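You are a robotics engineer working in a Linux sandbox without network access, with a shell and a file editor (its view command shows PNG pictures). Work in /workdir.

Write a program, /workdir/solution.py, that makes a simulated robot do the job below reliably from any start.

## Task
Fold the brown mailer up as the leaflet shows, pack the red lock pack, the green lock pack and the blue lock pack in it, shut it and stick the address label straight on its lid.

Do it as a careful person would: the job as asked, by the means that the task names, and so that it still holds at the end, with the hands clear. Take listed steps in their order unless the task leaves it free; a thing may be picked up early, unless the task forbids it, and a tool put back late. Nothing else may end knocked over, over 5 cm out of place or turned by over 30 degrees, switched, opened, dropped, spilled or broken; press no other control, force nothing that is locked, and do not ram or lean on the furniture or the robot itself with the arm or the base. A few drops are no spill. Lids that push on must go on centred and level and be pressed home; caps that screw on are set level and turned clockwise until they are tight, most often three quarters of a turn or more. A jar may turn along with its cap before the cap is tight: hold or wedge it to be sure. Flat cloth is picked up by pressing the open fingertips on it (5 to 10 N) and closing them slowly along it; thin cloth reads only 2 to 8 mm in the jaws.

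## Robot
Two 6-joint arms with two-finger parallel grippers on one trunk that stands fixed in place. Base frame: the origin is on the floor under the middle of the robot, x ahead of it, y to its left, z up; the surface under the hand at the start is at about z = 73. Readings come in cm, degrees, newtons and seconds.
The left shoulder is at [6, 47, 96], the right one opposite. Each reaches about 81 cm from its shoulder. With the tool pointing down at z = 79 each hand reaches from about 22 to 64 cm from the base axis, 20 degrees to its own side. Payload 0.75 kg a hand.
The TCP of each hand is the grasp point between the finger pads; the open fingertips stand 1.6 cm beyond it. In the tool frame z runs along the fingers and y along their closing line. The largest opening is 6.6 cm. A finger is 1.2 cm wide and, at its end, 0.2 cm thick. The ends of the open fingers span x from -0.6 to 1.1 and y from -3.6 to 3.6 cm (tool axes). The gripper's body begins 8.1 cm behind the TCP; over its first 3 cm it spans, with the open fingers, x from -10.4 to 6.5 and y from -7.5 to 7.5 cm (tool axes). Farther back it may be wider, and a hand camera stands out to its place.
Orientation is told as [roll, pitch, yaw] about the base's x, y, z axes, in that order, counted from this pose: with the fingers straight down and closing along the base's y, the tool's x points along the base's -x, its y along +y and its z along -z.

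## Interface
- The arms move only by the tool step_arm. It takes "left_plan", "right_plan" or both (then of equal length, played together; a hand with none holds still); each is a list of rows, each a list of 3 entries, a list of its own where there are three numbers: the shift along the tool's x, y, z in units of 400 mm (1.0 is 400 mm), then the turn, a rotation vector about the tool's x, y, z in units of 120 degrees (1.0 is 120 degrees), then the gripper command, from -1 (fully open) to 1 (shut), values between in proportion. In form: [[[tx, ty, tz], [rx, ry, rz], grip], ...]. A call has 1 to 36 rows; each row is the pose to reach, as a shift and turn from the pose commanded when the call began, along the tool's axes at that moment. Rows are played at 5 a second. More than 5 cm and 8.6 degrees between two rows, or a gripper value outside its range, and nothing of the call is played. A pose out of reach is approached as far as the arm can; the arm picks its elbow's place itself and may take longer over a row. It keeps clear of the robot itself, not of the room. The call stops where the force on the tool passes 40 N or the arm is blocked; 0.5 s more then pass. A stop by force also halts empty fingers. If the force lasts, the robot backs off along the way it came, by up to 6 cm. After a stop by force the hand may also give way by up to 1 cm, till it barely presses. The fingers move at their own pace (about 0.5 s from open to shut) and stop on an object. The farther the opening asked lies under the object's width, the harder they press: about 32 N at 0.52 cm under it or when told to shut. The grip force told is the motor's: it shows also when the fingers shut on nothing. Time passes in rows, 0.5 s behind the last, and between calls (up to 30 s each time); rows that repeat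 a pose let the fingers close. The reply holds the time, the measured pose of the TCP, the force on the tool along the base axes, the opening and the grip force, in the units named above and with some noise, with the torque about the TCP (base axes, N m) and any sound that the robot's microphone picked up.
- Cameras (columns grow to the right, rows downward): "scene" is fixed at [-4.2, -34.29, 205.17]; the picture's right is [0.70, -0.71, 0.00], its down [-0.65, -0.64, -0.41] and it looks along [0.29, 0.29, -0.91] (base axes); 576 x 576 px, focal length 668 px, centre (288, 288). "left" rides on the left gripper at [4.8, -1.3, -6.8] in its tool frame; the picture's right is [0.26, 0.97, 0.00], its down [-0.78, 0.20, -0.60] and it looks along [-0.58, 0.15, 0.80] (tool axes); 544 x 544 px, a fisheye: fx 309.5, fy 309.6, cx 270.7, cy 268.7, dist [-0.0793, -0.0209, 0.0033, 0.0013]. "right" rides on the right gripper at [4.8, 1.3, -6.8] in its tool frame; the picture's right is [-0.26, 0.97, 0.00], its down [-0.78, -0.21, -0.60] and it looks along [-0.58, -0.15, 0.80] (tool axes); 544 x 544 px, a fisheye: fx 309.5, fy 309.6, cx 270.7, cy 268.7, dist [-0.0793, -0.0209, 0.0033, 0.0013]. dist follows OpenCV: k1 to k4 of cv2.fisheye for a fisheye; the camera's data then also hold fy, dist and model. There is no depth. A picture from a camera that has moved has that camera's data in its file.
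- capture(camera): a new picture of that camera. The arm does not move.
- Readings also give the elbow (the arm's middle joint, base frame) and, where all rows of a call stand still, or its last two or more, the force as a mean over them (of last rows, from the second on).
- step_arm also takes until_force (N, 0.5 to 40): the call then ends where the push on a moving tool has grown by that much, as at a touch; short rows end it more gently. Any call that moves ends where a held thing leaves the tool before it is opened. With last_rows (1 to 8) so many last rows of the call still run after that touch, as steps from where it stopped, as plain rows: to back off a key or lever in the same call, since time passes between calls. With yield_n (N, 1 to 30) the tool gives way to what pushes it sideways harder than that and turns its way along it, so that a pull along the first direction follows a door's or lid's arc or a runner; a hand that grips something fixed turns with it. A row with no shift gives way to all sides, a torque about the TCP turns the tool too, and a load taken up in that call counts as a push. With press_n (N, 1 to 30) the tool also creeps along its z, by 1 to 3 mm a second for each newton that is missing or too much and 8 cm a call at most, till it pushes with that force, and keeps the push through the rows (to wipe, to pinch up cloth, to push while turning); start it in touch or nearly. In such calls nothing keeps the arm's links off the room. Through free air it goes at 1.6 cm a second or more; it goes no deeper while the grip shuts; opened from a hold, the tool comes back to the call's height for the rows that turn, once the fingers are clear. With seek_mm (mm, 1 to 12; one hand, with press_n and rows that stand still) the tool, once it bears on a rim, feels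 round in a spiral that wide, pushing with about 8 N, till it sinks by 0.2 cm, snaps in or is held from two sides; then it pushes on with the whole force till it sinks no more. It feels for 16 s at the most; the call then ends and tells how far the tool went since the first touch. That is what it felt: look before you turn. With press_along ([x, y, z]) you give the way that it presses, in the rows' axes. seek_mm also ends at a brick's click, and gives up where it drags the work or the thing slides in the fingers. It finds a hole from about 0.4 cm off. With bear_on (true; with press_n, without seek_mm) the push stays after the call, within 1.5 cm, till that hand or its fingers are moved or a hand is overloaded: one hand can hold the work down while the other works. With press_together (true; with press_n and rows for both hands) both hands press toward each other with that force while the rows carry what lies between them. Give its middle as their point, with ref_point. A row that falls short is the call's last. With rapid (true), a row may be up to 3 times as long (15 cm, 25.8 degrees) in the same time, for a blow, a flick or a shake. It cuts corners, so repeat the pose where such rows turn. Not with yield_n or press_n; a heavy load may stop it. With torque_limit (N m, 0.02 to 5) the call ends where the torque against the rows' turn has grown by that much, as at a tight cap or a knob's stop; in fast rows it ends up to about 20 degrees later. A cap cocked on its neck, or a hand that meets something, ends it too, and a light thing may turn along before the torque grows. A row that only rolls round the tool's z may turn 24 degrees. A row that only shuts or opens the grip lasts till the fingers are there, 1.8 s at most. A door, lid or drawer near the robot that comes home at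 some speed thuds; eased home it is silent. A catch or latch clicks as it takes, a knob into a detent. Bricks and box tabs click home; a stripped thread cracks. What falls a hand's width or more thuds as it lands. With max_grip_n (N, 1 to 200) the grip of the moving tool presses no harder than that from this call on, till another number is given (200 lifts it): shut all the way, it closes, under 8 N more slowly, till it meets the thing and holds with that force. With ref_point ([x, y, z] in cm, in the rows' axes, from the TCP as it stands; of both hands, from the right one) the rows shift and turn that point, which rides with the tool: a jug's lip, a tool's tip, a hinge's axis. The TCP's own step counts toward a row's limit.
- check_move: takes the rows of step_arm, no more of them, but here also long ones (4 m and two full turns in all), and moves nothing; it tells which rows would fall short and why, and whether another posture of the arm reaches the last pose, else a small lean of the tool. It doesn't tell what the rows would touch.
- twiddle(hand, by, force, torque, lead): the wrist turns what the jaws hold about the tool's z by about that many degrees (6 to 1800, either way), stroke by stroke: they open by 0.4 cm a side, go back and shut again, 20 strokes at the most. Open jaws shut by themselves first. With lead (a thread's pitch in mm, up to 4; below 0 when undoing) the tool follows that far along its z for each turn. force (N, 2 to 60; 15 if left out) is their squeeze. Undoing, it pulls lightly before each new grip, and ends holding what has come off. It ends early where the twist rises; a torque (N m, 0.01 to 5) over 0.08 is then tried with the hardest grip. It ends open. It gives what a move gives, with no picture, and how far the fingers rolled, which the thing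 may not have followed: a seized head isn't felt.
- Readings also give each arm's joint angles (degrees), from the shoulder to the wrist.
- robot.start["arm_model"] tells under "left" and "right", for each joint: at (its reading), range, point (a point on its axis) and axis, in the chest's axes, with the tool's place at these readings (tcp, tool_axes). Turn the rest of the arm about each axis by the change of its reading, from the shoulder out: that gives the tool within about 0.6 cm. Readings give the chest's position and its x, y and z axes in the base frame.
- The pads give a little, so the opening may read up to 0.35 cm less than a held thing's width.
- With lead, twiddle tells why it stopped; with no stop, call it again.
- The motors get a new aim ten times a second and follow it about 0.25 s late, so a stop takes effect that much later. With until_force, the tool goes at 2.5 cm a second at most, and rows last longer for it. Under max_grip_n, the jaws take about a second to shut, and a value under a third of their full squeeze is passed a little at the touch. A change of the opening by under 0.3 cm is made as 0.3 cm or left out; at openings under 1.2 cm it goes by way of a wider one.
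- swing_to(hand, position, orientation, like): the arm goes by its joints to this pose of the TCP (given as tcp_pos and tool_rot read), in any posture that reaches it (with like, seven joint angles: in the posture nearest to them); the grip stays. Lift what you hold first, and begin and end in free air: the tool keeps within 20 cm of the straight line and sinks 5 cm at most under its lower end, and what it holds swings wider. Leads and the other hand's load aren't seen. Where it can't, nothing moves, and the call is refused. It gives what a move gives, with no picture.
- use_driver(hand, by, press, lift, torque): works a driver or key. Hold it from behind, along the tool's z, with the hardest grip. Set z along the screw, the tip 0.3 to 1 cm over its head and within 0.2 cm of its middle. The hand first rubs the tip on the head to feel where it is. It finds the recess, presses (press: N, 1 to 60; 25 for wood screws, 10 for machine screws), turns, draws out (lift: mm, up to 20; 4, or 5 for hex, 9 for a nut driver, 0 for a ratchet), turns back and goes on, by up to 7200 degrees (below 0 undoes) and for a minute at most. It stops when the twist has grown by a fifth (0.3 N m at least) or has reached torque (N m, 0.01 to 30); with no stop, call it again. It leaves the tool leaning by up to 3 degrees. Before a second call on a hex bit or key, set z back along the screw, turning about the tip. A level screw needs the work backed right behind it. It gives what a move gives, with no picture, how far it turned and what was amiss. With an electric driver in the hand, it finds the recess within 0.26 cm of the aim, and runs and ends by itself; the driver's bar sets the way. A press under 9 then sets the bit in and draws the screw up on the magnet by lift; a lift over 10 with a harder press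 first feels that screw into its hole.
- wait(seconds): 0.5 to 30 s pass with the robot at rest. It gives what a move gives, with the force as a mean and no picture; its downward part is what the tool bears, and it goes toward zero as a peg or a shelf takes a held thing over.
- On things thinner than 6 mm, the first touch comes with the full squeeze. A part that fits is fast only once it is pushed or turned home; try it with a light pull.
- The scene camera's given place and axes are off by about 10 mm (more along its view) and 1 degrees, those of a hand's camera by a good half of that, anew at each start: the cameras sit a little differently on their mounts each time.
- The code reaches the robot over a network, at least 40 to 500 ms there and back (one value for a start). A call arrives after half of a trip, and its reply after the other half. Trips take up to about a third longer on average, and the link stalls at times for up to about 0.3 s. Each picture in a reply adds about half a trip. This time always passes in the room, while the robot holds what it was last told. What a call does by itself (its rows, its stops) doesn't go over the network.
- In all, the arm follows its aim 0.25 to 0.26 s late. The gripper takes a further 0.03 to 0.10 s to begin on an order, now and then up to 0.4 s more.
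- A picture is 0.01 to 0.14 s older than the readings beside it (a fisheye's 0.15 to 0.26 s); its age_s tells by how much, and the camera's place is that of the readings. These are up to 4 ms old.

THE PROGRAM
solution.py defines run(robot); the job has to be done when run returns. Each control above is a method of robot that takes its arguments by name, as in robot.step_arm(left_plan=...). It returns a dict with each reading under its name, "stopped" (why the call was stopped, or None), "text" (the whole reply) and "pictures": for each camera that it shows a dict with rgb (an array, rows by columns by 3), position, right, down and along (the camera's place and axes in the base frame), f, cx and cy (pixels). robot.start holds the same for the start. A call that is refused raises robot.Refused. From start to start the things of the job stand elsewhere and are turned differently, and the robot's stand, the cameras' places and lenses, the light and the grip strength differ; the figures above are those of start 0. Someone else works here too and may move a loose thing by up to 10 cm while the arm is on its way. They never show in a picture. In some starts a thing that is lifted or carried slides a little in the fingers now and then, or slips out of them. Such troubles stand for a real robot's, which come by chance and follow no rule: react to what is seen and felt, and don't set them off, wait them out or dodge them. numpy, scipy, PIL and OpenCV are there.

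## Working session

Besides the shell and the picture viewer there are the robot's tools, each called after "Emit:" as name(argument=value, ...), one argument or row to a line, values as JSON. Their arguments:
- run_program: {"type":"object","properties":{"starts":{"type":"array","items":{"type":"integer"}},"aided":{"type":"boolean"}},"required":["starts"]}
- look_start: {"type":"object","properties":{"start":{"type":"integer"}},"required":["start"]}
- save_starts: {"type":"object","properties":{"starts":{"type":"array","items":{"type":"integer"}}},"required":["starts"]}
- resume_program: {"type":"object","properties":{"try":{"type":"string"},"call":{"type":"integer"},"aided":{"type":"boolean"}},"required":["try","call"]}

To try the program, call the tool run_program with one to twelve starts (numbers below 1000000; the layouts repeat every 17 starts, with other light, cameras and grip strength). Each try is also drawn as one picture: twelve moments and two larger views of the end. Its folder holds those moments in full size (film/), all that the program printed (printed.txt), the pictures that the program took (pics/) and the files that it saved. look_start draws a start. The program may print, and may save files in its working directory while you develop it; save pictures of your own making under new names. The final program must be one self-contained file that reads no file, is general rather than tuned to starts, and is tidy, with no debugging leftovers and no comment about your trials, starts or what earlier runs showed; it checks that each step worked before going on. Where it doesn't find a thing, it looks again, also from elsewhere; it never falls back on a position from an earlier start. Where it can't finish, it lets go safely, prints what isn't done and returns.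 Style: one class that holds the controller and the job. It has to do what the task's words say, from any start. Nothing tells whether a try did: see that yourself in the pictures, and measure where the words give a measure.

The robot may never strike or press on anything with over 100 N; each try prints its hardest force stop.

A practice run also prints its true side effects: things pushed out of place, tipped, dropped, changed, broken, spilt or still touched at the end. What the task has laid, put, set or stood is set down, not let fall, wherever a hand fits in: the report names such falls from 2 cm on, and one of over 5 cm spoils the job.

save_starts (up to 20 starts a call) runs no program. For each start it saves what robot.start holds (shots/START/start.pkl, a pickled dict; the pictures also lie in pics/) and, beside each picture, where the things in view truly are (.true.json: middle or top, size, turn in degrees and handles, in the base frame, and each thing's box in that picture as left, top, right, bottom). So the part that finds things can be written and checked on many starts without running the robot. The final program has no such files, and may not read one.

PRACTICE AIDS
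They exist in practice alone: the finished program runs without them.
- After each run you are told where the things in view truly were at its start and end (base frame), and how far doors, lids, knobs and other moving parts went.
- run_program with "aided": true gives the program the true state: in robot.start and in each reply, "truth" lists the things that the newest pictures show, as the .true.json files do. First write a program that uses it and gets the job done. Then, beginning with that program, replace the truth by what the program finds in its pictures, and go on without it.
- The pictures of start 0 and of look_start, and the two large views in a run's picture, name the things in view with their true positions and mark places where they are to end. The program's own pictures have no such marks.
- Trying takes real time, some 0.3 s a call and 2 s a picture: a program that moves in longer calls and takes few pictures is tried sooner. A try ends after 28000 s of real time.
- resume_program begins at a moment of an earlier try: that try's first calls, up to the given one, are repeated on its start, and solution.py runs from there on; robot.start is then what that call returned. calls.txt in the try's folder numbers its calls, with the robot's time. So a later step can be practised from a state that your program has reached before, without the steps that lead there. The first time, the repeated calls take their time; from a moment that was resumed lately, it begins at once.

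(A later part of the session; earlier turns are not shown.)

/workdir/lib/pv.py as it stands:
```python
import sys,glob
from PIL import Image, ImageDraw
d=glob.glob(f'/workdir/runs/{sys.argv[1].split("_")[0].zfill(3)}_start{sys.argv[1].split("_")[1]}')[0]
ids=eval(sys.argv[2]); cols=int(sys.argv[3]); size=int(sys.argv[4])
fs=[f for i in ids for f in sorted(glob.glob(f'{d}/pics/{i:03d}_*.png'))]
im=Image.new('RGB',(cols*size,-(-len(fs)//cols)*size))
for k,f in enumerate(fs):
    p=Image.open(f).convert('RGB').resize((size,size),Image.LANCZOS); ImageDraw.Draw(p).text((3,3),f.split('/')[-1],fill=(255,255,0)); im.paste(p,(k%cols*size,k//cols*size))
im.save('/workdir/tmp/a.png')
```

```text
truly, parts that move: brown mailer left inner wall turns from 90 (shut) to 0 (open) degrees: 0 at the start, 0 to 110.6 on the way, 98.8 at the end; brown mailer right outer wall turns from 90 (shut) to 0 (open) degrees: -0 at the start, -0.3 to 90.4 on the way, 89.6 at the end; brown mailer left wall top turns from 90 (shut) to 0 (open) degrees: 0 at the start, -2 to 91.3 on the way, 80.4 at the end; brown mailer right back ear turns from 90 (shut) to 0 (open) degrees: 0 at the start, -73.6 to 140.7 on the way, 89.5 at the end; brown mailer back wall turns from 90 (shut) to 0 (open) degrees: -0 at the start, -0.1 to 119.8 on the way, 90.8 at the end; brown mailer right wall top turns from 90 (shut) to 0 (open) degrees: 0 at the start, -0.6 to 97.8 on the way, 80.7 at the end; brown mailer left outer wall turns from 90 (shut) to 0 (open) degrees: -0 at the start, -0.4 to 90.4 on the way, 89.6 at the end; brown mailer right front ear turns from 90 (shut) to 0 (open) degrees: -0 at the start, -43.3 to 155.8 on the way, 89.5 at the end
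The mailer is folded, packed, shut and labelled.

start 136: the program ran to its end; ended at 956 s after 428 calls; force stops 0; side effects: none; picture: runs/109_start136/film.png
truly, at the start (base frame, cm): brown mailer middle [25.6, -6.6, 73.1], turned -99.0 degrees; red lock pack middle [24.1, 25.2, 74.0], turned -94.0 degrees; brown mailer inside top [26.0, -6.7, 73.3], turned -99.0 degrees; green lock pack middle [34.4, 27.2, 74.0], turned 88.0 degrees; blue lock pack middle [49.9, 16.2, 74.0], turned -44.0 degrees; address label middle [45.3, -35.6, 80.5], turned -74.0 degrees; brown mailer left inner wall middle [28.5, 12.6, 73.1], turned to 0.0 degrees (shut 90.0, open 0.0); brown mailer left wall top middle [28.0, 9.2, 73.1], turned to 0.0 degrees (shut 90.0, open 0.0); brown mailer right back ear middle [32.6, -19.5, 73.1], turned to 0.0 degrees (shut 90.0, open 0.0); brown mailer left back ear middle [36.2, 3.5, 73.1], turned to 0.0 degrees (shut 90.0, open 0.0); brown mailer back wall middle [34.5, -8.0, 73.1], turned to -0.0 degrees (shut 90.0, open 0.0); brown mailer left outer wall middle [27.5, 5.7, 73.1], turned to -0.0 degrees (shut 90.0, open 0.0); brown mailer right outer wall middle [23.7, -19.0, 73.1], turned to -0.0 degrees (shut 90.0, open 0.0); brown mailer right lid wing middle [41.8, -19.8, 73.1], turned to 0.0 degrees (shut 90.0, open 0.0); brown mailer right wall top middle [23.1, -22.4, 73.1], turned to 0.0 degrees (shut 90.0, open 0.0); brown mailer lid middle [43.3, -9.4, 73.1], turned to -0.0 degrees (shut 90.0, open 0.0)
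truly, at the end (base frame, cm): brown mailer middle [40.0, 0.6, 73.1], turned -89.0 degrees; address label middle [40.0, -1.9, 79.4], turned -89.0 degrees; brown mailer right wall top middle [40.1, -8.5, 79.5], turned to 80.7 degrees (shut 90.0, open 0.0); brown mailer left wall top middle [39.9, 9.6, 79.5], turned to 82.3 degrees (shut 90.0, open 0.0); brown mailer right outer wall middle [40.1, -8.8, 76.3], turned to 89.6 degrees (shut 90.0, open 0.0); brown mailer right inner wall middle [40.0, -8.1, 76.5], turned to 98.6 degrees (shut 90.0, open 0.0); brown mailer right lid wing middle [40.1, -7.1, 76.9], turned to 103.1 degrees (shut 90.0, open 0.0); brown mailer left outer wall middle [39.8, 9.9, 76.3], turned to 89.6 degrees (shut 90.0, open 0.0); brown mailer left lid wing middle [40.0, 8.6, 76.9], turned to 94.1 degrees (shut 90.0, open 0.0); brown mailer left inner wall middle [39.9, 9.2, 76.4], turned to 97.0 degrees (shut 90.0, open 0.0); brown mailer left front ear middle [36.6, 9.5, 76.2], turned to 89.5 degrees (shut 90.0, open 0.0); brown mailer lid middle [40.0, 0.6, 79.2], turned to 91.5 degrees (shut 90.0, open 0.0); label feeder middle [49.0, -34.6, 76.7], turned -74.0 degrees; brown mailer back wall middle [45.8, 0.6, 76.3], turned to 90.8 degrees (shut 90.0, open 0.0); brown mailer tuck flap middle [34.3, 0.5, 76.2], turned to 88.1 degrees (shut 90.0, open 0.0); brown mailer front wall middle [34.0, 0.5, 76.3], turned to 89.5 degrees (shut 90.0, open 0.0)
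truly, parts that move: brown mailer left inner wall turns from 90 (shut) to 0 (open) degrees: 0 at the start, 0 to 109.8 on the way, 97 at the end; brown mailer left wall top turns from 90 (shut) to 0 (open) degrees: 0 at the start, -1.8 to 97.6 on the way, 82.3 at the end; brown mailer right back ear turns from 90 (shut) to 0 (open) degrees: 0 at the start, -56.8 to 142.4 on the way, 89.5 at the end; brown mailer left back ear turns from 90 (shut) to 0 (open) degrees: 0 at the start, -78.8 to 143.5 on the way, 89.5 at the end; brown mailer back wall turns from 90 (shut) to 0 (open) degrees: -0 at the start, -0.1 to 108.8 on the way, 90.8 at the end; brown mailer left outer wall turns from 90 (shut) to 0 (open) degrees: -0 at the start, -0.3 to 90.4 on the way, 89.6 at the end; brown mailer right outer wall turns from 90 (shut) to 0 (open) degrees: -0 at the start, -0.2 to 90.4 on the way, 89.6 at the end; brown mailer right lid wing turns from 90 (shut) to 0 (open) degrees: 0 at the start, 0 to 172 on the way, 103.1 at the end
The mailer is folded, packed, shut and labelled.

start 137: the program ran to its end; ended at 1187 s after 525 calls; force stops 0; side effects: none; picture: runs/109_start137/film.png
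truly, at the start (base frame, cm): brown mailer middle [25.8, 3.1, 73.1], turned -69.0 degrees; red lock pack middle [43.1, 15.8, 74.3], turned -174.0 degrees; brown mailer inside top [26.2, 3.2, 73.3], turned -69.0 degrees; green lock pack middle [31.3, 27.7, 74.0], turned -151.0 degrees; blue lock pack middle [52.3, 27.6, 74.0], turned 166.0 degrees; address label middle [26.6, -35.8, 80.5], turned -93.0 degrees; brown mailer right back ear middle [38.4, -4.5, 73.1], turned to 0.0 degrees (shut 90.0, open 0.0); brown mailer right outer wall middle [30.4, -8.5, 73.1], turned to -0.0 degrees (shut 90.0, open 0.0); brown mailer right wall top middle [31.7, -11.8, 73.1], turned to -0.0 degrees (shut 90.0, open 0.0); brown mailer right inner wall middle [32.9, -15.0, 73.1], turned to -0.0 degrees (shut 90.0, open 0.0); brown mailer back wall middle [34.3, 6.4, 73.1], turned to -0.0 degrees (shut 90.0, open 0.0); brown mailer right lid wing middle [46.4, -0.2, 73.1], turned to 0.0 degrees (shut 90.0, open 0.0); brown mailer right front ear middle [21.8, -11.0, 73.1], turned to -0.0 degrees (shut 90.0, open 0.0); brown mailer lid middle [42.5, 9.6, 73.1], turned to -0.0 degrees (shut 90.0, open 0.0); brown mailer left lid wing middle [38.8, 19.5, 73.1], turned to 0.0 degrees (shut 90.0, open 0.0); brown mailer front wall middle [17.4, -0.2, 73.1], turned to 0.0 degrees (shut 90.0, open 0.0)
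truly, at the end (base frame, cm): brown mailer middle [39.9, 0.7, 73.1], turned -90.0 degrees; address label middle [28.3, -35.8, 80.5], turned -91.0 degrees; brown mailer right wall top middle [40.0, -8.4, 79.5], turned to 80.6 degrees (shut 90.0, open 0.0); brown mailer left wall top middle [39.8, 9.7, 79.5], turned to 81.8 degrees (shut 90.0, open 0.0); brown mailer right outer wall middle [40.0, -8.7, 76.3], turned to 89.6 degrees (shut 90.0, open 0.0); brown mailer right inner wall middle [40.0, -8.0, 76.5], turned to 98.7 degrees (shut 90.0, open 0.0); brown mailer right lid wing middle [40.0, -7.0, 76.9], turned to 103.0 degrees (shut 90.0, open 0.0); brown mailer left outer wall middle [39.8, 10.0, 76.3], turned to 89.6 degrees (shut 90.0, open 0.0); brown mailer left lid wing middle [39.9, 8.9, 76.9], turned to 89.1 degrees (shut 90.0, open 0.0); brown mailer left inner wall middle [39.8, 9.3, 76.4], turned to 97.5 degrees (shut 90.0, open 0.0); brown mailer lid middle [40.0, 0.7, 79.2], turned to 91.5 degrees (shut 90.0, open 0.0); brown mailer back wall middle [45.7, 0.7, 76.3], turned to 90.8 degrees (shut 90.0, open 0.0); brown mailer tuck flap middle [34.3, 0.6, 76.2], turned to 88.1 degrees (shut 90.0, open 0.0); brown mailer front wall middle [34.0, 0.6, 76.3], turned to 89.5 degrees (shut 90.0, open 0.0); label feeder middle [30.4, -36.0, 76.7], turned -93.0 degrees; mailer leaflet middle [70.5, -5.1, 86.9], turned -88.0 degrees
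truly, parts that move: brown mailer right back ear turns from 90 (shut) to 0 (open) degrees: 0 at the start, -63 to 143.8 on the way, 89.5 at the end; brown mailer right outer wall turns from 90 (shut) to 0 (open) degrees: -0 at the start, -0.6 to 90.4 on the way, 89.6 at the end; brown mailer right wall top turns from 90 (shut) to 0 (open) degrees: -0 at the start, -3.5 to 97.8 on the way, 80.6 at the end; brown mailer right inner wall turns from 90 (shut) to 0 (open) degrees: -0 at the start, -0 to 109.6 on the way, 98.7 at the end; brown mailer back wall turns from 90 (shut) to 0 (open) degrees: -0 at the start, -0.1 to 116.1 on the way, 90.8 at the end; brown mailer right lid wing turns from 90 (shut) to 0 (open) degrees: 0 at the start, -0.4 to 172 on the way, 103 at the end; brown mailer right front ear turns from 90 (shut) to 0 (open) degrees: -0 at the start, -53.9 to 152.4 on the way, 89.5 at the end; brown mailer lid turns from 90 (shut) to 0 (open) degrees: -0 at the start, -63.8 to 91.5 on the way, 91.5 at the end
Stopped, as the label could not be laid on the lid. Not done: labelling it.

start 138: the program ran to its end; ended at 1071 s after 441 calls; force stops 1, the hardest at 40 N; side effects: none; picture: runs/109_start138/film.png
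truly, at the start (base frame, cm): brown mailer middle [23.6, -4.7, 73.1], turned -92.0 degrees; red lock pack middle [39.2, 19.4, 74.0], turned 15.0 degrees; brown mailer inside top [24.0, -4.7, 73.3], turned -92.0 degrees; green lock pack middle [52.0, 22.0, 74.0], turned -85.0 degrees; blue lock pack middle [35.9, 28.6, 74.0], turned 105.0 degrees; address label middle [46.4, -33.5, 80.5], turned -112.0 degrees; brown mailer back wall middle [32.7, -5.0, 73.1], turned to -0.0 degrees (shut 90.0, open 0.0); brown mailer right back ear middle [32.1, -16.6, 73.1], turned to 0.0 degrees (shut 90.0, open 0.0); brown mailer lid middle [41.5, -5.4, 73.1], turned to -0.0 degrees (shut 90.0, open 0.0); brown mailer right lid wing middle [41.2, -15.9, 73.1], turned to 0.0 degrees (shut 90.0, open 0.0); brown mailer right outer wall middle [23.1, -17.1, 73.1], turned to -0.0 degrees (shut 90.0, open 0.0); brown mailer right wall top middle [23.0, -20.6, 73.1], turned to 0.0 degrees (shut 90.0, open 0.0); brown mailer left back ear middle [33.0, 6.6, 73.1], turned to 0.0 degrees (shut 90.0, open 0.0); brown mailer tuck flap middle [50.1, -5.7, 73.1], turned to -0.0 degrees (shut 90.0, open 0.0); brown mailer right inner wall middle [22.8, -24.1, 73.1], turned to 0.0 degrees (shut 90.0, open 0.0); brown mailer left lid wing middle [42.0, 5.2, 73.1], turned to 0.0 degrees (shut 90.0, open 0.0)
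truly, at the end (base frame, cm): brown mailer middle [39.7, 0.8, 73.1], turned -89.0 degrees; address label middle [39.6, -1.8, 79.4], turned -89.0 degrees; brown mailer right wall top middle [39.9, -8.2, 79.5], turned to 81.7 degrees (shut 90.0, open 0.0); brown mailer left wall top middle [39.5, 9.9, 79.5], turned to 78.5 degrees (shut 90.0, open 0.0); brown mailer right outer wall middle [39.9, -8.5, 76.3], turned to 89.6 degrees (shut 90.0, open 0.0); brown mailer right inner wall middle [39.8, -7.8, 76.4], turned to 97.6 degrees (shut 90.0, open 0.0); brown mailer right lid wing middle [39.9, -6.8, 76.9], turned to 103.1 degrees (shut 90.0, open 0.0); brown mailer left outer wall middle [39.5, 10.2, 76.3], turned to 89.7 degrees (shut 90.0, open 0.0); brown mailer left lid wing middle [39.6, 9.1, 76.9], turned to 89.1 degrees (shut 90.0, open 0.0); brown mailer left inner wall middle [39.5, 9.5, 76.5], turned to 100.7 degrees (shut 90.0, open 0.0); brown mailer left front ear middle [36.2, 9.8, 76.2], turned to 89.5 degrees (shut 90.0, open 0.0); brown mailer lid middle [39.8, 0.8, 79.2], turned to 91.5 degrees (shut 90.0, open 0.0); brown mailer back wall middle [45.5, 1.0, 76.3], turned to 90.8 degrees (shut 90.0, open 0.0); label feeder middle [49.9, -34.9, 76.7], turned -112.0 degrees; brown mailer tuck flap middle [34.1, 0.7, 76.2], turned to 88.1 degrees (shut 90.0, open 0.0); brown mailer front wall middle [33.8, 0.7, 76.3], turned to 89.5 degrees (shut 90.0, open 0.0)
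truly, parts that move: brown mailer back wall turns from 90 (shut) to 0 (open) degrees: -0 at the start, -0.1 to 116.3 on the way, 90.8 at the end; brown mailer right back ear turns from 90 (shut) to 0 (open) degrees: 0 at the start, -47.8 to 138.5 on the way, 89.5 at the end; brown mailer lid turns from 90 (shut) to 0 (open) degrees: -0 at the start, -65.4 to 91.5 on the way, 91.5 at the end; brown mailer right lid wing turns from 90 (shut) to 0 (open) degrees: 0 at the start, 0 to 172 on the way, 103.1 at the end; brown mailer right outer wall turns from 90 (shut) to 0 (open) degrees: -0 at the start, -0.1 to 90.4 on the way, 89.6 at the end; brown mailer right wall top turns from 90 (shut) to 0 (open) degrees: 0 at the start, -0.6 to 97.8 on the way, 81.7 at the end; brown mailer left back ear turns from 90 (shut) to 0 (open) degrees: 0 at the start, -77.6 to 146.5 on the way, 89.5 at the end; brown mailer tuck flap turns from 90 (shut) to 0 (open) degrees: -0 at the start, -0 to 114.1 on the way, 88.1 at the end
The mailer is folded, packed, shut and labelled.

start 139: the program ran to its end; ended at 1140 s after 473 calls; force stops 2, the hardest at 40 N; side effects: none; picture: runs/109_start139/film.png
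truly, at the start (base frame, cm): brown mailer middle [27.2, -11.2, 73.1], turned -68.0 degrees; red lock pack middle [32.1, 10.9, 74.0], turned -111.0 degrees; brown mailer inside top [27.6, -11.0, 73.3], turned -68.0 degrees; green lock pack middle [29.3, 20.9, 74.0], turned -160.0 degrees; blue lock pack middle [56.6, 13.8, 74.0], turned 39.0 degrees; address label middle [27.4, -43.7, 80.5], turned -74.0 degrees; brown mailer right back ear middle [39.9, -18.5, 73.1], turned to 0.0 degrees (shut 90.0, open 0.0); brown mailer right outer wall middle [32.0, -22.7, 73.1], turned to -0.0 degrees (shut 90.0, open 0.0); brown mailer right wall top middle [33.3, -25.9, 73.1], turned to 0.0 degrees (shut 90.0, open 0.0); brown mailer left lid wing middle [39.8, 5.5, 73.1], turned to 0.0 degrees (shut 90.0, open 0.0); brown mailer left back ear middle [31.0, 3.0, 73.1], turned to 0.0 degrees (shut 90.0, open 0.0); brown mailer right inner wall middle [34.6, -29.1, 73.1], turned to 0.0 degrees (shut 90.0, open 0.0); brown mailer back wall middle [35.6, -7.7, 73.1], turned to -0.0 degrees (shut 90.0, open 0.0); brown mailer right lid wing middle [47.9, -14.0, 73.1], turned to 0.0 degrees (shut 90.0, open 0.0); brown mailer right front ear middle [23.4, -25.3, 73.1], turned to -0.0 degrees (shut 90.0, open 0.0); brown mailer left wall top middle [21.1, 3.6, 73.1], turned to 0.0 degrees (shut 90.0, open 0.0)
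truly, at the end (base frame, cm): brown mailer middle [39.7, 0.8, 73.1], turned -92.0 degrees; address label middle [39.9, -2.2, 79.4], turned -93.0 degrees; brown mailer right wall top middle [39.4, -8.2, 79.5], turned to 81.2 degrees (shut 90.0, open 0.0); brown mailer left wall top middle [40.1, 9.8, 79.5], turned to 82.6 degrees (shut 90.0, open 0.0); brown mailer right outer wall middle [39.4, -8.6, 76.3], turned to 89.6 degrees (shut 90.0, open 0.0); brown mailer right inner wall middle [39.4, -7.9, 76.5], turned to 98.1 degrees (shut 90.0, open 0.0); brown mailer right lid wing middle [39.5, -6.9, 76.9], turned to 103.0 degrees (shut 90.0, open 0.0); brown mailer left outer wall middle [40.1, 10.1, 76.3], turned to 89.6 degrees (shut 90.0, open 0.0); brown mailer left lid wing middle [40.1, 8.9, 76.9], turned to 92.9 degrees (shut 90.0, open 0.0); brown mailer left inner wall middle [40.0, 9.4, 76.4], turned to 96.7 degrees (shut 90.0, open 0.0); brown mailer left front ear middle [36.8, 9.9, 76.2], turned to 89.5 degrees (shut 90.0, open 0.0); brown mailer lid middle [39.8, 0.8, 79.2], turned to 91.5 degrees (shut 90.0, open 0.0); brown mailer back wall middle [45.6, 0.6, 76.3], turned to 90.8 degrees (shut 90.0, open 0.0); brown mailer tuck flap middle [34.1, 1.0, 76.2], turned to 88.1 degrees (shut 90.0, open 0.0); brown mailer front wall middle [33.8, 1.0, 76.3], turned to 89.5 degrees (shut 90.0, open 0.0); label feeder middle [31.1, -42.7, 76.7], turned -74.0 degrees
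truly, parts that move: brown mailer right back ear turns from 90 (shut) to 0 (open) degrees: 0 at the start, -45.2 to 133.5 on the way, 89.5 at the end; brown mailer right outer wall turns from 90 (shut) to 0 (open) degrees: -0 at the start, -0.3 to 90.4 on the way, 89.6 at the end; brown mailer right wall top turns from 90 (shut) to 0 (open) degrees: 0 at the start, -0.5 to 97.9 on the way, 81.2 at the end; brown mailer left lid wing turns from 90 (shut) to 0 (open) degrees: 0 at the start, 0 to 172 on the way, 92.9 at the end; brown mailer left back ear turns from 90 (shut) to 0 (open) degrees: 0 at the start, -78.8 to 150 on the way, 89.5 at the end; brown mailer right inner wall turns from 90 (shut) to 0 (open) degrees: 0 at the start, 0 to 106.5 on the way, 98.1 at the end; brown mailer back wall turns from 90 (shut) to 0 (open) degrees: -0 at the start, -0.1 to 109.3 on the way, 90.8 at the end; brown mailer right lid wing turns from 90 (shut) to 0 (open) degrees: 0 at the start, 0 to 172 on the way, 103 at the end
The mailer is folded, packed, shut and labelled.

start 140: the program ran to its end; ended at 1182 s after 511 calls; force stops 2, the hardest at 40 N; side effects: none; picture: runs/109_start140/film.png
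truly, at the start (base frame, cm): brown mailer middle [28.7, -3.5, 73.1], turned -103.0 degrees; red lock pack middle [26.3, 26.7, 74.0], turned -96.0 degrees; brown mailer inside top [29.1, -3.6, 73.3], turned -103.0 degrees; green lock pack middle [37.5, 25.1, 74.0], turned 89.0 degrees; blue lock pack middle [45.9, 14.7, 74.0], turned -88.0 degrees; address label middle [49.6, -35.0, 80.5], turned -111.0 degrees; brown mailer back wall middle [37.5, -5.6, 73.1], turned to -0.0 degrees (shut 90.0, open 0.0); brown mailer right back ear middle [34.7, -16.9, 73.1], turned to 0.0 degrees (shut 90.0, open 0.0); brown mailer right outer wall middle [25.8, -15.7, 73.1], turned to -0.0 degrees (shut 90.0, open 0.0); brown mailer lid middle [46.2, -7.6, 73.1], turned to -0.0 degrees (shut 90.0, open 0.0); brown mailer right wall top middle [25.0, -19.1, 73.1], turned to 0.0 degrees (shut 90.0, open 0.0); brown mailer right lid wing middle [43.8, -17.9, 73.1], turned to 0.0 degrees (shut 90.0, open 0.0); brown mailer left inner wall middle [33.1, 15.4, 73.1], turned to 0.0 degrees (shut 90.0, open 0.0); brown mailer front wall middle [19.9, -1.5, 73.1], turned to 0.0 degrees (shut 90.0, open 0.0); brown mailer right inner wall middle [24.3, -22.4, 73.1], turned to 0.0 degrees (shut 90.0, open 0.0); brown mailer right front ear middle [17.4, -12.8, 73.1], turned to -0.0 degrees (shut 90.0, open 0.0)
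truly, at the end (base frame, cm): brown mailer middle [39.4, 0.6, 73.1], turned -90.0 degrees; address label middle [39.3, -1.9, 79.4], turned -90.0 degrees; brown mailer right wall top middle [39.4, -8.4, 79.5], turned to 81.4 degrees (shut 90.0, open 0.0); brown mailer left wall top middle [39.3, 9.6, 79.5], turned to 82.5 degrees (shut 90.0, open 0.0); brown mailer right outer wall middle [39.4, -8.7, 76.3], turned to 89.6 degrees (shut 90.0, open 0.0); brown mailer right inner wall middle [39.4, -8.0, 76.5], turned to 97.9 degrees (shut 90.0, open 0.0); brown mailer right lid wing middle [39.5, -7.1, 76.9], turned to 103.0 degrees (shut 90.0, open 0.0); brown mailer left outer wall middle [39.3, 10.0, 76.3], turned to 89.6 degrees (shut 90.0, open 0.0); brown mailer left lid wing middle [39.4, 8.5, 76.9], turned to 96.7 degrees (shut 90.0, open 0.0); brown mailer left inner wall middle [39.3, 9.2, 76.4], turned to 96.8 degrees (shut 90.0, open 0.0); brown mailer left front ear middle [36.0, 9.6, 76.2], turned to 89.5 degrees (shut 90.0, open 0.0); brown mailer lid middle [39.4, 0.6, 79.2], turned to 91.5 degrees (shut 90.0, open 0.0); brown mailer back wall middle [45.2, 0.6, 76.3], turned to 90.8 degrees (shut 90.0, open 0.0); brown mailer tuck flap middle [33.7, 0.6, 76.2], turned to 88.1 degrees (shut 90.0, open 0.0); brown mailer front wall middle [33.4, 0.6, 76.3], turned to 89.6 degrees (shut 90.0, open 0.0); label feeder middle [53.1, -36.4, 76.7], turned -111.0 degrees
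truly, parts that move: brown mailer back wall turns from 90 (shut) to 0 (open) degrees: -0 at the start, -0.1 to 121.3 on the way, 90.8 at the end; brown mailer right back ear turns from 90 (shut) to 0 (open) degrees: 0 at the start, -49.6 to 139.1 on the way, 89.5 at the end; brown mailer right outer wall turns from 90 (shut) to 0 (open) degrees: -0 at the start, -4.9 to 90.4 on the way, 89.6 at the end; brown mailer lid turns from 90 (shut) to 0 (open) degrees: -0 at the start, -55 to 91.5 on the way, 91.5 at the end; brown mailer right wall top turns from 90 (shut) to 0 (open) degrees: 0 at the start, -1.6 to 98.6 on the way, 81.4 at the end; brown mailer right lid wing turns from 90 (shut) to 0 (open) degrees: 0 at the start, 0 to 172 on the way, 103 at the end; brown mailer left inner wall turns from 90 (shut) to 0 (open) degrees: 0 at the start, 0 to 109.7 on the way, 96.8 at the end; brown mailer front wall turns from 90 (shut) to 0 (open) degrees: 0 at the start, 0 to 151.1 on the way, 89.6 at the end
The mailer is folded, packed, shut and labelled.

start 141: the program ran to its end; ended at 1014 s after 463 calls; force stops 0; side effects: none; picture: runs/109_start141/film.png
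truly, at the start (base frame, cm): brown mailer middle [25.8, 4.2, 73.1], turned -72.0 degrees; red lock pack middle [28.0, 29.5, 74.0], turned -87.0 degrees; brown mailer inside top [26.2, 4.4, 73.3], turned -72.0 degrees; green lock pack middle [39.0, 31.0, 74.0], turned 113.0 degrees; blue lock pack middle [47.7, 21.5, 74.2], turned 121.0 degrees; address label middle [33.9, -33.8, 80.5], turned -81.0 degrees; brown mailer right back ear middle [37.9, -4.0, 73.2], turned to -0.0 degrees (shut 90.0, open 0.0); brown mailer left lid wing middle [39.6, 19.9, 73.1], turned to 0.0 degrees (shut 90.0, open 0.0); brown mailer right outer wall middle [29.7, -7.6, 73.1], turned to -0.0 degrees (shut 90.0, open 0.0); brown mailer right wall top middle [30.8, -10.9, 73.1], turned to -0.0 degrees (shut 90.0, open 0.0); brown mailer right inner wall middle [31.9, -14.2, 73.1], turned to -0.0 degrees (shut 90.0, open 0.0); brown mailer back wall middle [34.4, 7.1, 73.1], turned to -0.0 degrees (shut 90.0, open 0.0); brown mailer right lid wing middle [46.2, -0.1, 73.1], turned to 0.0 degrees (shut 90.0, open 0.0); brown mailer right front ear middle [21.0, -9.6, 73.1], turned to -0.0 degrees (shut 90.0, open 0.0); brown mailer tuck flap middle [50.9, 12.5, 73.1], turned to -0.0 degrees (shut 90.0, open 0.0); brown mailer lid middle [42.8, 9.9, 73.1], turned to -0.0 degrees (shut 90.0, open 0.0)
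truly, at the end (base frame, cm): brown mailer middle [39.4, 1.0, 73.1], turned -89.0 degrees; address label middle [39.6, -1.5, 79.4], turned -89.0 degrees; brown mailer right wall top middle [39.6, -8.0, 79.5], turned to 81.4 degrees (shut 90.0, open 0.0); brown mailer left wall top middle [39.3, 10.0, 79.5], turned to 81.8 degrees (shut 90.0, open 0.0); brown mailer right outer wall middle [39.6, -8.4, 76.3], turned to 89.6 degrees (shut 90.0, open 0.0); brown mailer right inner wall middle [39.6, -7.7, 76.5], turned to 97.9 degrees (shut 90.0, open 0.0); brown mailer right lid wing middle [39.7, -6.7, 76.9], turned to 103.0 degrees (shut 90.0, open 0.0); brown mailer left outer wall middle [39.3, 10.3, 76.3], turned to 89.6 degrees (shut 90.0, open 0.0); brown mailer left lid wing middle [39.4, 9.2, 76.9], turned to 90.5 degrees (shut 90.0, open 0.0); brown mailer left inner wall middle [39.3, 9.6, 76.4], turned to 97.5 degrees (shut 90.0, open 0.0); brown mailer left front ear middle [36.0, 9.9, 76.2], turned to 89.5 degrees (shut 90.0, open 0.0); brown mailer lid middle [39.5, 1.0, 79.2], turned to 91.5 degrees (shut 90.0, open 0.0); label feeder middle [37.6, -33.2, 76.7], turned -81.0 degrees; brown mailer back wall middle [45.3, 1.1, 76.3], turned to 90.8 degrees (shut 90.0, open 0.0); brown mailer tuck flap middle [33.8, 0.9, 76.2], turned to 88.1 degrees (shut 90.0, open 0.0); brown mailer front wall middle [33.5, 0.9, 76.3], turned to 89.6 degrees (shut 90.0, open 0.0)
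truly, parts that move: brown mailer right back ear turns from 90 (shut) to 0 (open) degrees: -0 at the start, -41.3 to 139.2 on the way, 89.5 at the end; brown mailer left lid wing turns from 90 (shut) to 0 (open) degrees: 0 at the start, 0 to 172 on the way, 90.5 at the end; brown mailer right outer wall turns from 90 (shut) to 0 (open) degrees: -0 at the start, -5.4 to 90.4 on the way, 89.6 at the end; brown mailer right wall top turns from 90 (shut) to 0 (open) degrees: -0 at the start, -0.4 to 97.7 on the way, 81.4 at the end; brown mailer right inner wall turns from 90 (shut) to 0 (open) degrees: -0 at the start, -0 to 109.6 on the way, 97.9 at the end; brown mailer back wall turns from 90 (shut) to 0 (open) degrees: -0 at the start, -0.1 to 149.2 on the way, 90.8 at the end; brown mailer right lid wing turns from 90 (shut) to 0 (open) degrees: 0 at the start, -0.1 to 172 on the way, 103 at the end; brown mailer right front ear turns from 90 (shut) to 0 (open) degrees: -0 at the start, -63 to 155.2 on the way, 89.5 at the end
The mailer is folded, packed, shut and labelled.

start 142: the program ran to its end; ended at 984 s after 459 calls; force stops 1, the hardest at 40 N; side effects: none; picture: runs/109_start142/film.png
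truly, at the start (base frame, cm): brown mailer middle [27.4, -3.2, 73.1], turned -96.0 degrees; red lock pack middle [33.2, 27.2, 74.0], turned -103.0 degrees; brown mailer inside top [27.8, -3.2, 73.3], turned -96.0 degrees; green lock pack middle [59.7, 28.5, 74.0], turned 35.0 degrees; blue lock pack middle [52.0, 14.5, 74.0], turned 54.0 degrees; address label middle [33.4, -31.8, 80.5], turned -90.0 degrees; brown mailer left inner wall middle [29.3, 16.1, 73.1], turned to 0.0 degrees (shut 90.0, open 0.0); brown mailer left wall top middle [28.9, 12.7, 73.1], turned to 0.0 degrees (shut 90.0, open 0.0); brown mailer left outer wall middle [28.6, 9.2, 73.1], turned to -0.0 degrees (shut 90.0, open 0.0); brown mailer right outer wall middle [26.2, -15.7, 73.1], turned to -0.0 degrees (shut 90.0, open 0.0); brown mailer back wall middle [36.4, -4.1, 73.1], turned to -0.0 degrees (shut 90.0, open 0.0); brown mailer left back ear middle [37.4, 7.5, 73.1], turned to 0.0 degrees (shut 90.0, open 0.0); brown mailer right back ear middle [35.2, -15.6, 73.1], turned to 0.0 degrees (shut 90.0, open 0.0); brown mailer front wall middle [18.4, -2.3, 73.1], turned to 0.0 degrees (shut 90.0, open 0.0); brown mailer right wall top middle [25.9, -19.1, 73.1], turned to 0.0 degrees (shut 90.0, open 0.0); brown mailer right front ear middle [17.4, -13.9, 73.1], turned to -0.0 degrees (shut 90.0, open 0.0)
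truly, at the end (base frame, cm): brown mailer middle [40.3, 0.7, 73.1], turned -89.0 degrees; address label middle [40.4, -2.0, 79.4], turned -89.0 degrees; brown mailer right wall top middle [40.5, -8.3, 79.5], turned to 79.7 degrees (shut 90.0, open 0.0); brown mailer left wall top middle [40.1, 9.7, 79.5], turned to 81.7 degrees (shut 90.0, open 0.0); brown mailer right outer wall middle [40.5, -8.7, 76.3], turned to 89.6 degrees (shut 90.0, open 0.0); brown mailer right inner wall middle [40.5, -7.9, 76.5], turned to 99.5 degrees (shut 90.0, open 0.0); brown mailer right lid wing middle [40.6, -7.0, 76.9], turned to 103.0 degrees (shut 90.0, open 0.0); brown mailer left outer wall middle [40.1, 10.0, 76.3], turned to 89.6 degrees (shut 90.0, open 0.0); brown mailer left lid wing middle [40.2, 8.8, 76.9], turned to 93.2 degrees (shut 90.0, open 0.0); brown mailer left inner wall middle [40.1, 9.3, 76.4], turned to 97.5 degrees (shut 90.0, open 0.0); brown mailer left front ear middle [36.8, 9.6, 76.2], turned to 89.5 degrees (shut 90.0, open 0.0); label feeder middle [37.2, -31.8, 76.7], turned -90.0 degrees; brown mailer lid middle [40.4, 0.7, 79.2], turned to 91.5 degrees (shut 90.0, open 0.0); brown mailer back wall middle [46.1, 0.8, 76.3], turned to 90.8 degrees (shut 90.0, open 0.0); brown mailer tuck flap middle [34.7, 0.5, 76.2], turned to 88.1 degrees (shut 90.0, open 0.0); brown mailer front wall middle [34.4, 0.5, 76.3], turned to 89.6 degrees (shut 90.0, open 0.0)
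truly, parts that move: brown mailer left inner wall turns from 90 (shut) to 0 (open) degrees: 0 at the start, 0 to 110.3 on the way, 97.5 at the end; brown mailer left wall top turns from 90 (shut) to 0 (open) degrees: 0 at the start, -1.9 to 97.1 on the way, 81.7 at the end; brown mailer left outer wall turns from 90 (shut) to 0 (open) degrees: -0 at the start, -0.4 to 90.4 on the way, 89.6 at the end; brown mailer right outer wall turns from 90 (shut) to 0 (open) degrees: -0 at the start, -0.1 to 90.4 on the way, 89.6 at the end; brown mailer back wall turns from 90 (shut) to 0 (open) degrees: -0 at the start, -0.1 to 98.1 on the way, 90.8 at the end; brown mailer left back ear turns from 90 (shut) to 0 (open) degrees: 0 at the start, -78.8 to 146.8 on the way, 89.5 at the end; brown mailer right back ear turns from 90 (shut) to 0 (open) degrees: 0 at the start, -77.4 to 139 on the way, 89.5 at the end; brown mailer front wall turns from 90 (shut) to 0 (open) degrees: 0 at the start, 0 to 151.9 on the way, 89.6 at the end
The mailer is folded, packed, shut and labelled.

start 143: the program ran to its end; ended at 1128 s after 486 calls; force stops 0; side effects: none; picture: runs/109_start143/film.png
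truly, at the start (base frame, cm): brown mailer middle [30.5, -5.2, 73.1], turned -53.0 degrees; red lock pack middle [28.2, 18.1, 74.0], turned -102.0 degrees; brown mailer inside top [30.9, -4.9, 73.3], turned -53.0 degrees; green lock pack middle [46.4, 23.3, 74.0], turned -79.0 degrees; blue lock pack middle [50.7, 10.7, 74.3], turned -58.0 degrees; address label middle [43.7, -37.4, 80.5], turned -71.0 degrees; brown mailer left lid wing middle [38.6, 14.1, 73.1], turned to 0.0 degrees (shut 90.0, open 0.0); brown mailer left back ear middle [30.7, 9.5, 73.1], turned to 0.0 degrees (shut 90.0, open 0.0); brown mailer lid middle [44.9, 5.6, 73.1], turned to -0.0 degrees (shut 90.0, open 0.0); brown mailer tuck flap middle [51.7, 10.8, 73.1], turned to -0.0 degrees (shut 90.0, open 0.0); brown mailer back wall middle [37.8, 0.3, 73.1], turned to -0.0 degrees (shut 90.0, open 0.0); brown mailer left outer wall middle [23.0, 4.8, 73.1], turned to -0.0 degrees (shut 90.0, open 0.0); brown mailer left wall top middle [20.9, 7.6, 73.1], turned to 0.0 degrees (shut 90.0, open 0.0); brown mailer left inner wall middle [18.8, 10.4, 73.1], turned to 0.0 degrees (shut 90.0, open 0.0); brown mailer right outer wall middle [38.1, -15.1, 73.1], turned to -0.0 degrees (shut 90.0, open 0.0); brown mailer right lid wing middle [51.3, -2.7, 73.1], turned to 0.0 degrees (shut 90.0, open 0.0)
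truly, at the end (base frame, cm): brown mailer middle [38.9, 0.9, 73.1], turned -90.0 degrees; address label middle [39.0, -1.7, 79.4], turned -89.0 degrees; brown mailer left wall top middle [38.9, 9.9, 79.5], turned to 79.0 degrees (shut 90.0, open 0.0); brown mailer right wall top middle [38.9, -8.1, 79.5], turned to 80.2 degrees (shut 90.0, open 0.0); brown mailer right outer wall middle [38.9, -8.4, 76.3], turned to 89.6 degrees (shut 90.0, open 0.0); brown mailer left outer wall middle [38.9, 10.3, 76.3], turned to 89.7 degrees (shut 90.0, open 0.0); brown mailer left lid wing middle [39.0, 9.0, 76.9], turned to 93.1 degrees (shut 90.0, open 0.0); brown mailer left inner wall middle [38.9, 9.6, 76.5], turned to 100.2 degrees (shut 90.0, open 0.0); brown mailer right inner wall middle [38.9, -7.7, 76.5], turned to 99.1 degrees (shut 90.0, open 0.0); brown mailer right lid wing middle [38.9, -6.8, 76.9], turned to 103.1 degrees (shut 90.0, open 0.0); brown mailer left front ear middle [35.6, 9.9, 76.2], turned to 89.5 degrees (shut 90.0, open 0.0); brown mailer lid middle [39.0, 0.9, 79.2], turned to 91.5 degrees (shut 90.0, open 0.0); brown mailer back wall middle [44.7, 0.9, 76.3], turned to 90.8 degrees (shut 90.0, open 0.0); label feeder middle [47.3, -36.1, 76.7], turned -71.0 degrees; brown mailer tuck flap middle [33.3, 0.9, 76.2], turned to 88.1 degrees (shut 90.0, open 0.0); brown mailer front wall middle [33.0, 0.9, 76.3], turned to 89.5 degrees (shut 90.0, open 0.0)
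truly, parts that move: brown mailer left lid wing turns from 90 (shut) to 0 (open) degrees: 0 at the start, 0 to 172 on the way, 93.1 at the end; brown mailer left back ear turns from 90 (shut) to 0 (open) degrees: 0 at the start, -78.8 to 146.1 on the way, 89.5 at the end; brown mailer lid turns from 90 (shut) to 0 (open) degrees: -0 at the start, -65.7 to 91.5 on the way, 91.5 at the end; brown mailer tuck flap turns from 90 (shut) to 0 (open) degrees: -0 at the start, -0 to 115.7 on the way, 88.1 at the end; brown mailer back wall turns from 90 (shut) to 0 (open) degrees: -0 at the start, -0.1 to 116 on the way, 90.8 at the end; brown mailer left outer wall turns from 90 (shut) to 0 (open) degrees: -0 at the start, -0.2 to 90.4 on the way, 89.7 at the end; brown mailer left wall top turns from 90 (shut) to 0 (open) degrees: 0 at the start, -0.5 to 91.7 on the way, 79 at the end; brown mailer left inner wall turns from 90 (shut) to 0 (open) degrees: 0 at the start, 0 to 110.5 on the way, 100.2 at the end
The mailer is folded, packed, shut and labelled.

start 145: the program ran to its end; ended at 1197 s after 471 calls; force stops 0; side effects: none; picture: runs/109_start145/film.png
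truly, at the start (base frame, cm): brown mailer middle [30.3, 0.8, 73.2], turned -68.0 degrees; red lock pack middle [32.4, 25.9, 74.0], turned 6.0 degrees; brown mailer inside top [30.6, 1.0, 73.3], turned -68.0 degrees; green lock pack middle [50.2, 15.8, 74.3], turned -3.0 degrees; blue lock pack middle [57.0, 16.5, 74.2], turned 172.0 degrees; address label middle [33.4, -36.6, 80.5], turned -97.0 degrees; brown mailer right front ear middle [26.4, -13.3, 73.2], turned to -0.0 degrees (shut 90.0, open 0.0); brown mailer right outer wall middle [35.0, -10.7, 73.2], turned to -0.0 degrees (shut 90.0, open 0.0); brown mailer front wall middle [21.9, -2.6, 73.1], turned to 0.0 degrees (shut 90.0, open 0.0); brown mailer right wall top middle [36.3, -13.9, 73.2], turned to -0.0 degrees (shut 90.0, open 0.0); brown mailer right inner wall middle [37.6, -17.1, 73.2], turned to -0.0 degrees (shut 90.0, open 0.0); brown mailer right back ear middle [42.9, -6.5, 73.2], turned to -0.0 degrees (shut 90.0, open 0.0); brown mailer back wall middle [38.7, 4.3, 73.2], turned to 0.0 degrees (shut 90.0, open 0.0); brown mailer left front ear middle [17.6, 8.2, 73.1], turned to 0.0 degrees (shut 90.0, open 0.0); brown mailer left outer wall middle [25.5, 12.4, 73.2], turned to 0.0 degrees (shut 90.0, open 0.0); brown mailer left back ear middle [34.1, 15.0, 73.2], turned to 0.0 degrees (shut 90.0, open 0.0)
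truly, at the end (base frame, cm): brown mailer middle [39.8, 1.1, 73.1], turned -90.0 degrees; address label middle [39.8, -1.6, 79.4], turned -90.0 degrees; brown mailer right wall top middle [39.8, -7.9, 79.5], turned to 80.4 degrees (shut 90.0, open 0.0); brown mailer left wall top middle [39.9, 10.1, 79.5], turned to 80.8 degrees (shut 90.0, open 0.0); brown mailer right outer wall middle [39.8, -8.2, 76.3], turned to 89.6 degrees (shut 90.0, open 0.0); brown mailer right inner wall middle [39.8, -7.5, 76.5], turned to 98.8 degrees (shut 90.0, open 0.0); brown mailer right lid wing middle [39.9, -6.5, 76.9], turned to 103.1 degrees (shut 90.0, open 0.0); brown mailer left outer wall middle [39.9, 10.5, 76.3], turned to 89.6 degrees (shut 90.0, open 0.0); brown mailer left lid wing middle [40.0, 9.3, 76.9], turned to 90.2 degrees (shut 90.0, open 0.0); brown mailer left inner wall middle [39.9, 9.8, 76.5], turned to 98.4 degrees (shut 90.0, open 0.0); brown mailer left front ear middle [36.6, 10.2, 76.2], turned to 89.5 degrees (shut 90.0, open 0.0); brown mailer lid middle [39.9, 1.1, 79.2], turned to 91.5 degrees (shut 90.0, open 0.0); brown mailer back wall middle [45.7, 1.1, 76.3], turned to 90.8 degrees (shut 90.0, open 0.0); brown mailer tuck flap middle [34.2, 1.1, 76.2], turned to 88.1 degrees (shut 90.0, open 0.0); brown mailer front wall middle [33.9, 1.1, 76.3], turned to 89.6 degrees (shut 90.0, open 0.0); label feeder middle [37.1, -37.1, 76.7], turned -97.0 degrees
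truly, parts that move: brown mailer right front ear turns from 90 (shut) to 0 (open) degrees: -0 at the start, -41.7 to 154.3 on the way, 89.5 at the end; brown mailer right outer wall turns from 90 (shut) to 0 (open) degrees: -0 at the start, -0.4 to 90.4 on the way, 89.6 at the end; brown mailer front wall turns from 90 (shut) to 0 (open) degrees: 0 at the start, 0 to 150.2 on the way, 89.6 at the end; brown mailer right wall top turns from 90 (shut) to 0 (open) degrees: -0 at the start, -3.3 to 97.7 on the way, 80.4 at the end; brown mailer right inner wall turns from 90 (shut) to 0 (open) degrees: -0 at the start, -0 to 109.4 on the way, 98.8 at the end; brown mailer right back ear turns from 90 (shut) to 0 (open) degrees: -0 at the start, -48.9 to 142.4 on the way, 89.5 at the end; brown mailer back wall turns from 90 (shut) to 0 (open) degrees: 0 at the start, -0.1 to 110.9 on the way, 90.8 at the end; brown mailer left front ear turns from 90 (shut) to 0 (open) degrees: 0 at the start, -41.7 to 147.9 on the way, 89.5 at the end
The mailer is folded, packed, shut and labelled.
```

```bash
cd /workdir; cat tmp/m1.py; cat tmp/m2.py; cat src/70_label.py; ls runs/109_start137/pics | grep png | tail -32 | tr '\n' ' '; tail -3 runs/109_start137/calls.txt
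```

```text
from PIL import Image, ImageDraw
import glob
S=[118,114,124,125,126,127,129,130,131,132,133]
o=Image.new('RGB',(6*300,4*300))
for k,s in enumerate(S):
    fs=sorted(glob.glob(f'/workdir/runs/107_start{s}/film/*'))
    for r,f in enumerate(fs[-2:]):
        m=Image.open(f).convert('RGB').resize((300,300)); ImageDraw.Draw(m).text((3,3),f'{s} '+f.split('/')[-1],fill='yellow')
        o.paste(m,(k%6*300,(k//6*2+r)*300))
o.save('/workdir/tmp/b.png')
import sys; sys.path.insert(0,'/workdir/lib')
from PIL import Image, ImageDraw
import glob, json, numpy as np
S=[118,114,124,125,126,127,129,130,131,132,133]
o=Image.new('RGB',(6*300,4*300))
for k,s in enumerate(S):
    fs=sorted(glob.glob(f'/workdir/runs/107_start{s}/pics/*_left.png'))
    P=[json.load(open(f[:-3]+'json'))['position'] for f in fs]
    inb=[i for i,p in enumerate(P) if i>len(fs)/2 and p[0]<33 and abs(p[1])<9 and p[2]<97 or i>len(fs)/2 and 36<p[0]<41 and abs(p[1])<5 and p[2]<96]
    for r,f in enumerate([fs[inb[-1]],fs[-1]]):
        m=Image.open(f).convert('RGB').resize((300,300)); ImageDraw.Draw(m).text((3,3),f'{s} '+f.split('/')[-1],fill='yellow')
        o.paste(m,(k%6*300,(k//6*2+r)*300))
o.save('/workdir/tmp/b.png')

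    # ------------------------------------------------------------------ the label

    def slide_shut_box(self, goal):
        """Slide the shut mailer under two fingertips."""
        def at(share, height=0.0, press=0.0):
            pose, width, force = self.tip('left', [0, 0, 6.6 + height], [22, 0, 90], OPEN, place=between(self.box, goal, share))
            return pose, width, press * (0.35 * unit(goal[:3, 3] - self.box[:3, 3]) * (share > 0) - UP)

        self.move(left=[at(0, 5), at(0, 1)])
        self.move(left=[at(0), at(0, 0, 9)] + [at(share, 0, 9) for share in (0.05, 0.5, 1)], pace=1.0, touching=True)
        self.box = goal
        self.unhold('left')

    def find_label(self):
        """Look over the right of the table till the label is seen on its feeder."""
        for point, angles in (([36, 32, 22], [0, 10, 0]), ([29, 38, 22], [0, 5, 0]), ([46, 33, 22], [0, 15, 0]),
                              ([38, 44, 24], [0, 10, 0]), ([40, 22, 24], [-10, 10, 0])):
            self.move(right=self.tip('right', point, angles, OPEN, place=FLOOR), pace=4.0, rest=2)
            view = self.picture('right')
            rough = self.spot_label(view)
            self.label = None if rough is None else self.fit_label(view, rough, [0, 0, 5, 1, 1, 0.1])
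            if self.label is not None:
                return
        raise Failed('the label was not found')

    def label_pinch(self, place, x, z, tilt, width=0.0):
        """The right hand's waypoint along a label's axis, tilted down, with its lower fingertip here."""
        pose, width, force = self.tip('right', [x, 0, z], [0, tilt - 90, 90], width, 1, place)
        return pose @ self.swing, width, force

    def scoop(self, tilt, swing):
        """The waypoints that put the lower fingertip under the label's free end, and those that turn it up and pinch it."""
        end, aside = np.array([0.25, 0, 1.6]), turn([0, swing, 0])
        self.swing = frame(aside, end - aside @ end)
        z = -min(2 * sin(tilt), OPEN * cos(tilt) - 0.1)
        x, wide = -4.4 - z * cos(tilt) / sin(tilt), min(OPEN, (0.5 - z) / cos(tilt))
        under = [(x - 5 * cos(tilt) - 0.9, z + 5 * sin(tilt), wide), (-5.3, -0.2, wide), (x - 0.9, z - 0.1, wide), (x, z, wide)]
        pinch = [(x + 0.2, -0.5, 0.75 * wide), (x + 0.5, 0.7, 1.5), (x + 1.0, 1.9, 0.0)]
        return [[self.label_pinch(self.label, x, z, tilt, width) for x, z, width in way] for way in (under, pinch)]

    def choose_scoop(self):
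        """The flattest tilt of the hand, and its least swing aside, with which the arm gets at the label."""
        def cost(choice):
            under, pinch = self.scoop(*choice)
            strain = max(self.strain('right', pose, width, 1.0) for pose, width, _ in (under[0], under[2], pinch[2]))
            return strain + (choice[0] - 56) / 25 + abs(choice[1]) / 150

        return min(((tilt, swing) for tilt in range(56, 77, 4) for swing in (0, 12, 24, -12)), key=cost)

    def peel_label(self):
        """Scoop up the label's free end, pinch it and peel it off the feeder."""
        for _ in range(4):
            (tilt, swing), before = self.choose_scoop(), self.label
            say('   tilt',tilt,swing)
            self.go(right=self.scoop(tilt, swing)[0][0], rest=2)
            self.label = self.fit_label(self.picture('right'), before, [0, 0, 4, 1, 1, 0.3])
            if self.label is None:
                self.find_label()
            elif apart(before, self.label)[0] < 1.5:
                break
        say('   label at',self.label[:3,3],heading(self.label)); lab(self)
        under, pinch = self.scoop(tilt, swing)
        self.go(right=under[:2])
        self.move(right=under[2:], pace=0.6)
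        self.where('right'); lab(self)
        self.move(right=pinch, pace=0.35, touching=True, rest=3)
        lab(self)
        self.move(right=[self.label_pinch(self.label, 4.5 - 7.4 * cos(tilt), z, tilt) for z in (7.4 * sin(tilt), 10.5)],
                  pace=1.0, touching=True)

    def label_place(self):
        return self.box @ frame(None, [0, -2.3, 6.5])

    def label_over(self, place, angle, height=0.0):
        """The waypoint that has the label's far end this high over its place, and its near end raised by this angle."""
        return self.label_pinch(place, 4.5 - 7.45 * cos(angle), 7.45 * sin(angle) + height, 30)

    def held_label(self):
        """Show the label to the left hand over the lid; how it sits in the fingers, or None if it is not there.

        A label that is held by its very end may stand up from the fingertips, so several pitches are tried.
        """
        self.go(right=[self.label_over(self.label_place(), 37, height) for height in (7, 2)])
        finger = self.tool('right') @ inverse(self.swing) @ frame([[0, -1, 0], [0, 0, -1], [1, 0, 0]], [0.25, 0, 1.6])
        guesses = [finger @ frame(turn([0, pitch, 0])) @ frame(None, [2.9, 0, 0]) for pitch in range(7, -40, -11)]
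        for point, angles in (([4, 6, 17], [15, 10, 110]), ([8, 9, 13], [25, 10, 130])):
            self.move(left=self.tip('left', point, angles, OPEN), rest=2)
            view = self.picture('left')
            fits = [self.fit_label(view, guess, [1, 2, 6, 0.9, 0.7, 0.1]) for guess in guesses]
            grips = [inverse(guess) @ fit for guess, fit in zip(guesses, fits) if fit is not None]
            say('   held',[(g[:3,3],turn_of(g[:3,:3])) for g in grips]); lab(self)
            if grips:
                grip = min(grips, key=lambda grip: np.dot(apart(grip, frame()), [3, 1]))
                return frame(turn([0, 0, heading(grip)]), grip[:3, 3] * [1, 1, 0])
        return None

    def lid_press(self, point, steps):
        """Move the left hand's shut fingertips over a point of the shut lid, through these (height, force)."""
        self.move(left=[self.tip('left', [*point[:2], 6.5 + height], [28, 16, 0], force=-force * UP) for height, force in steps],
                  pace=1.0, touching=True)

    def lay_label(self, grip):
        """Lay the label's far end on the lid, press it on, and draw the finger out from under the near end."""
        place = self.label_place() @ inverse(grip)
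        self.go(right=self.label_over(place, 37, 1.2))
        self.move(right=[self.label_over(place, angle) for angle in (37, 30, 22, 14, 7)], pace=0.6, touching=True)
        lab(self)
        self.move(left=self.tip('left', [3.2, -2.3, 11], [28, 16, 0]))
        self.lid_press((3.2, -2.3), ((1, 0), (0, 0), (0, 8), (0, 8), (0, 0), (1, 0)))
        self.lid_press((1.0, -2.3), ((1, 0), (0, 0), (0, 8), (0, 8)))
        self.move(right=[self.label_pinch(place, x, z, 30, 1.6) for x, z in ((-2.9, 0.8), (-3.6, 0.5), (-5.8, 0.4), (-6, 5))],
                  pace=0.5, touching=True)
        self.unhold('left')
        self.park('left')
        self.park('right')
        lab(self)

    def label_on_lid(self):
        """The pose in the box frame of the label that lies on the lid, or None if none is seen there."""
        for point, angles in (([0, 4, 14], [10, 0, 70]), ([2, 7, 17], [20, 5, 95])):
            self.move(left=self.tip('left', point, angles, OPEN), rest=2)
            label = self.fit_label(self.picture('left'), self.label_place(), [0, 0, 8, 1.5, 1.5, 0.1])
            if label is not None:
                return inverse(self.box) @ label
        return None

    def press_label(self, label):
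        """Press the label on from end to end, and see that it lies straight."""
        for x in (3.4, 1.1, -1.1, -3.4):
            self.lid_press(carry(label, [x, 0, 0]), ((1.5, 0), (0, 0), (0, 8), (0, 8), (0, 8), (0, 0), (1.5, 0)))
        self.rise('left')
        label = self.label_on_lid()
        say('   stuck',label[:3,3],heading(label)); lab(self)
        self.park()
        if label is None or abs(heading(label)) > 8:
            raise Failed('the label is not seen to lie straight on the lid')
393_left.png 398_left.png 403_right.png 414_left.png 418_left.png 423_right.png 435_left.png 438_left.png 439_right.png 466_left.png 467_right.png 472_left.png 473_right.png 478_left.png 479_right.png 495_left.png 496_right.png 501_left.png 502_right.png 505_right.png 514_left.png 526_left.png 528_left.png 531_left.png 543_left.png 545_left.png 548_left.png 559_left.png 561_left.png 564_left.png 576_left.png 578_left.png 523 1183.5 s capture
524 1185.5 s step_arm
525 1187.1 s step_arm
```

```bash
cd /workdir && sed -i 's/^S=.*/S=[128,134,135,136,137,138,139,140,141,142,143,145]/; s/107_start/109_start/' tmp/m1.py tmp/m2.py && python3 tmp/m2.py && python3 lib/pv.py 109_137 "[505,514,526,528,531,543]" 3 544
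```

```text
(no output)
```

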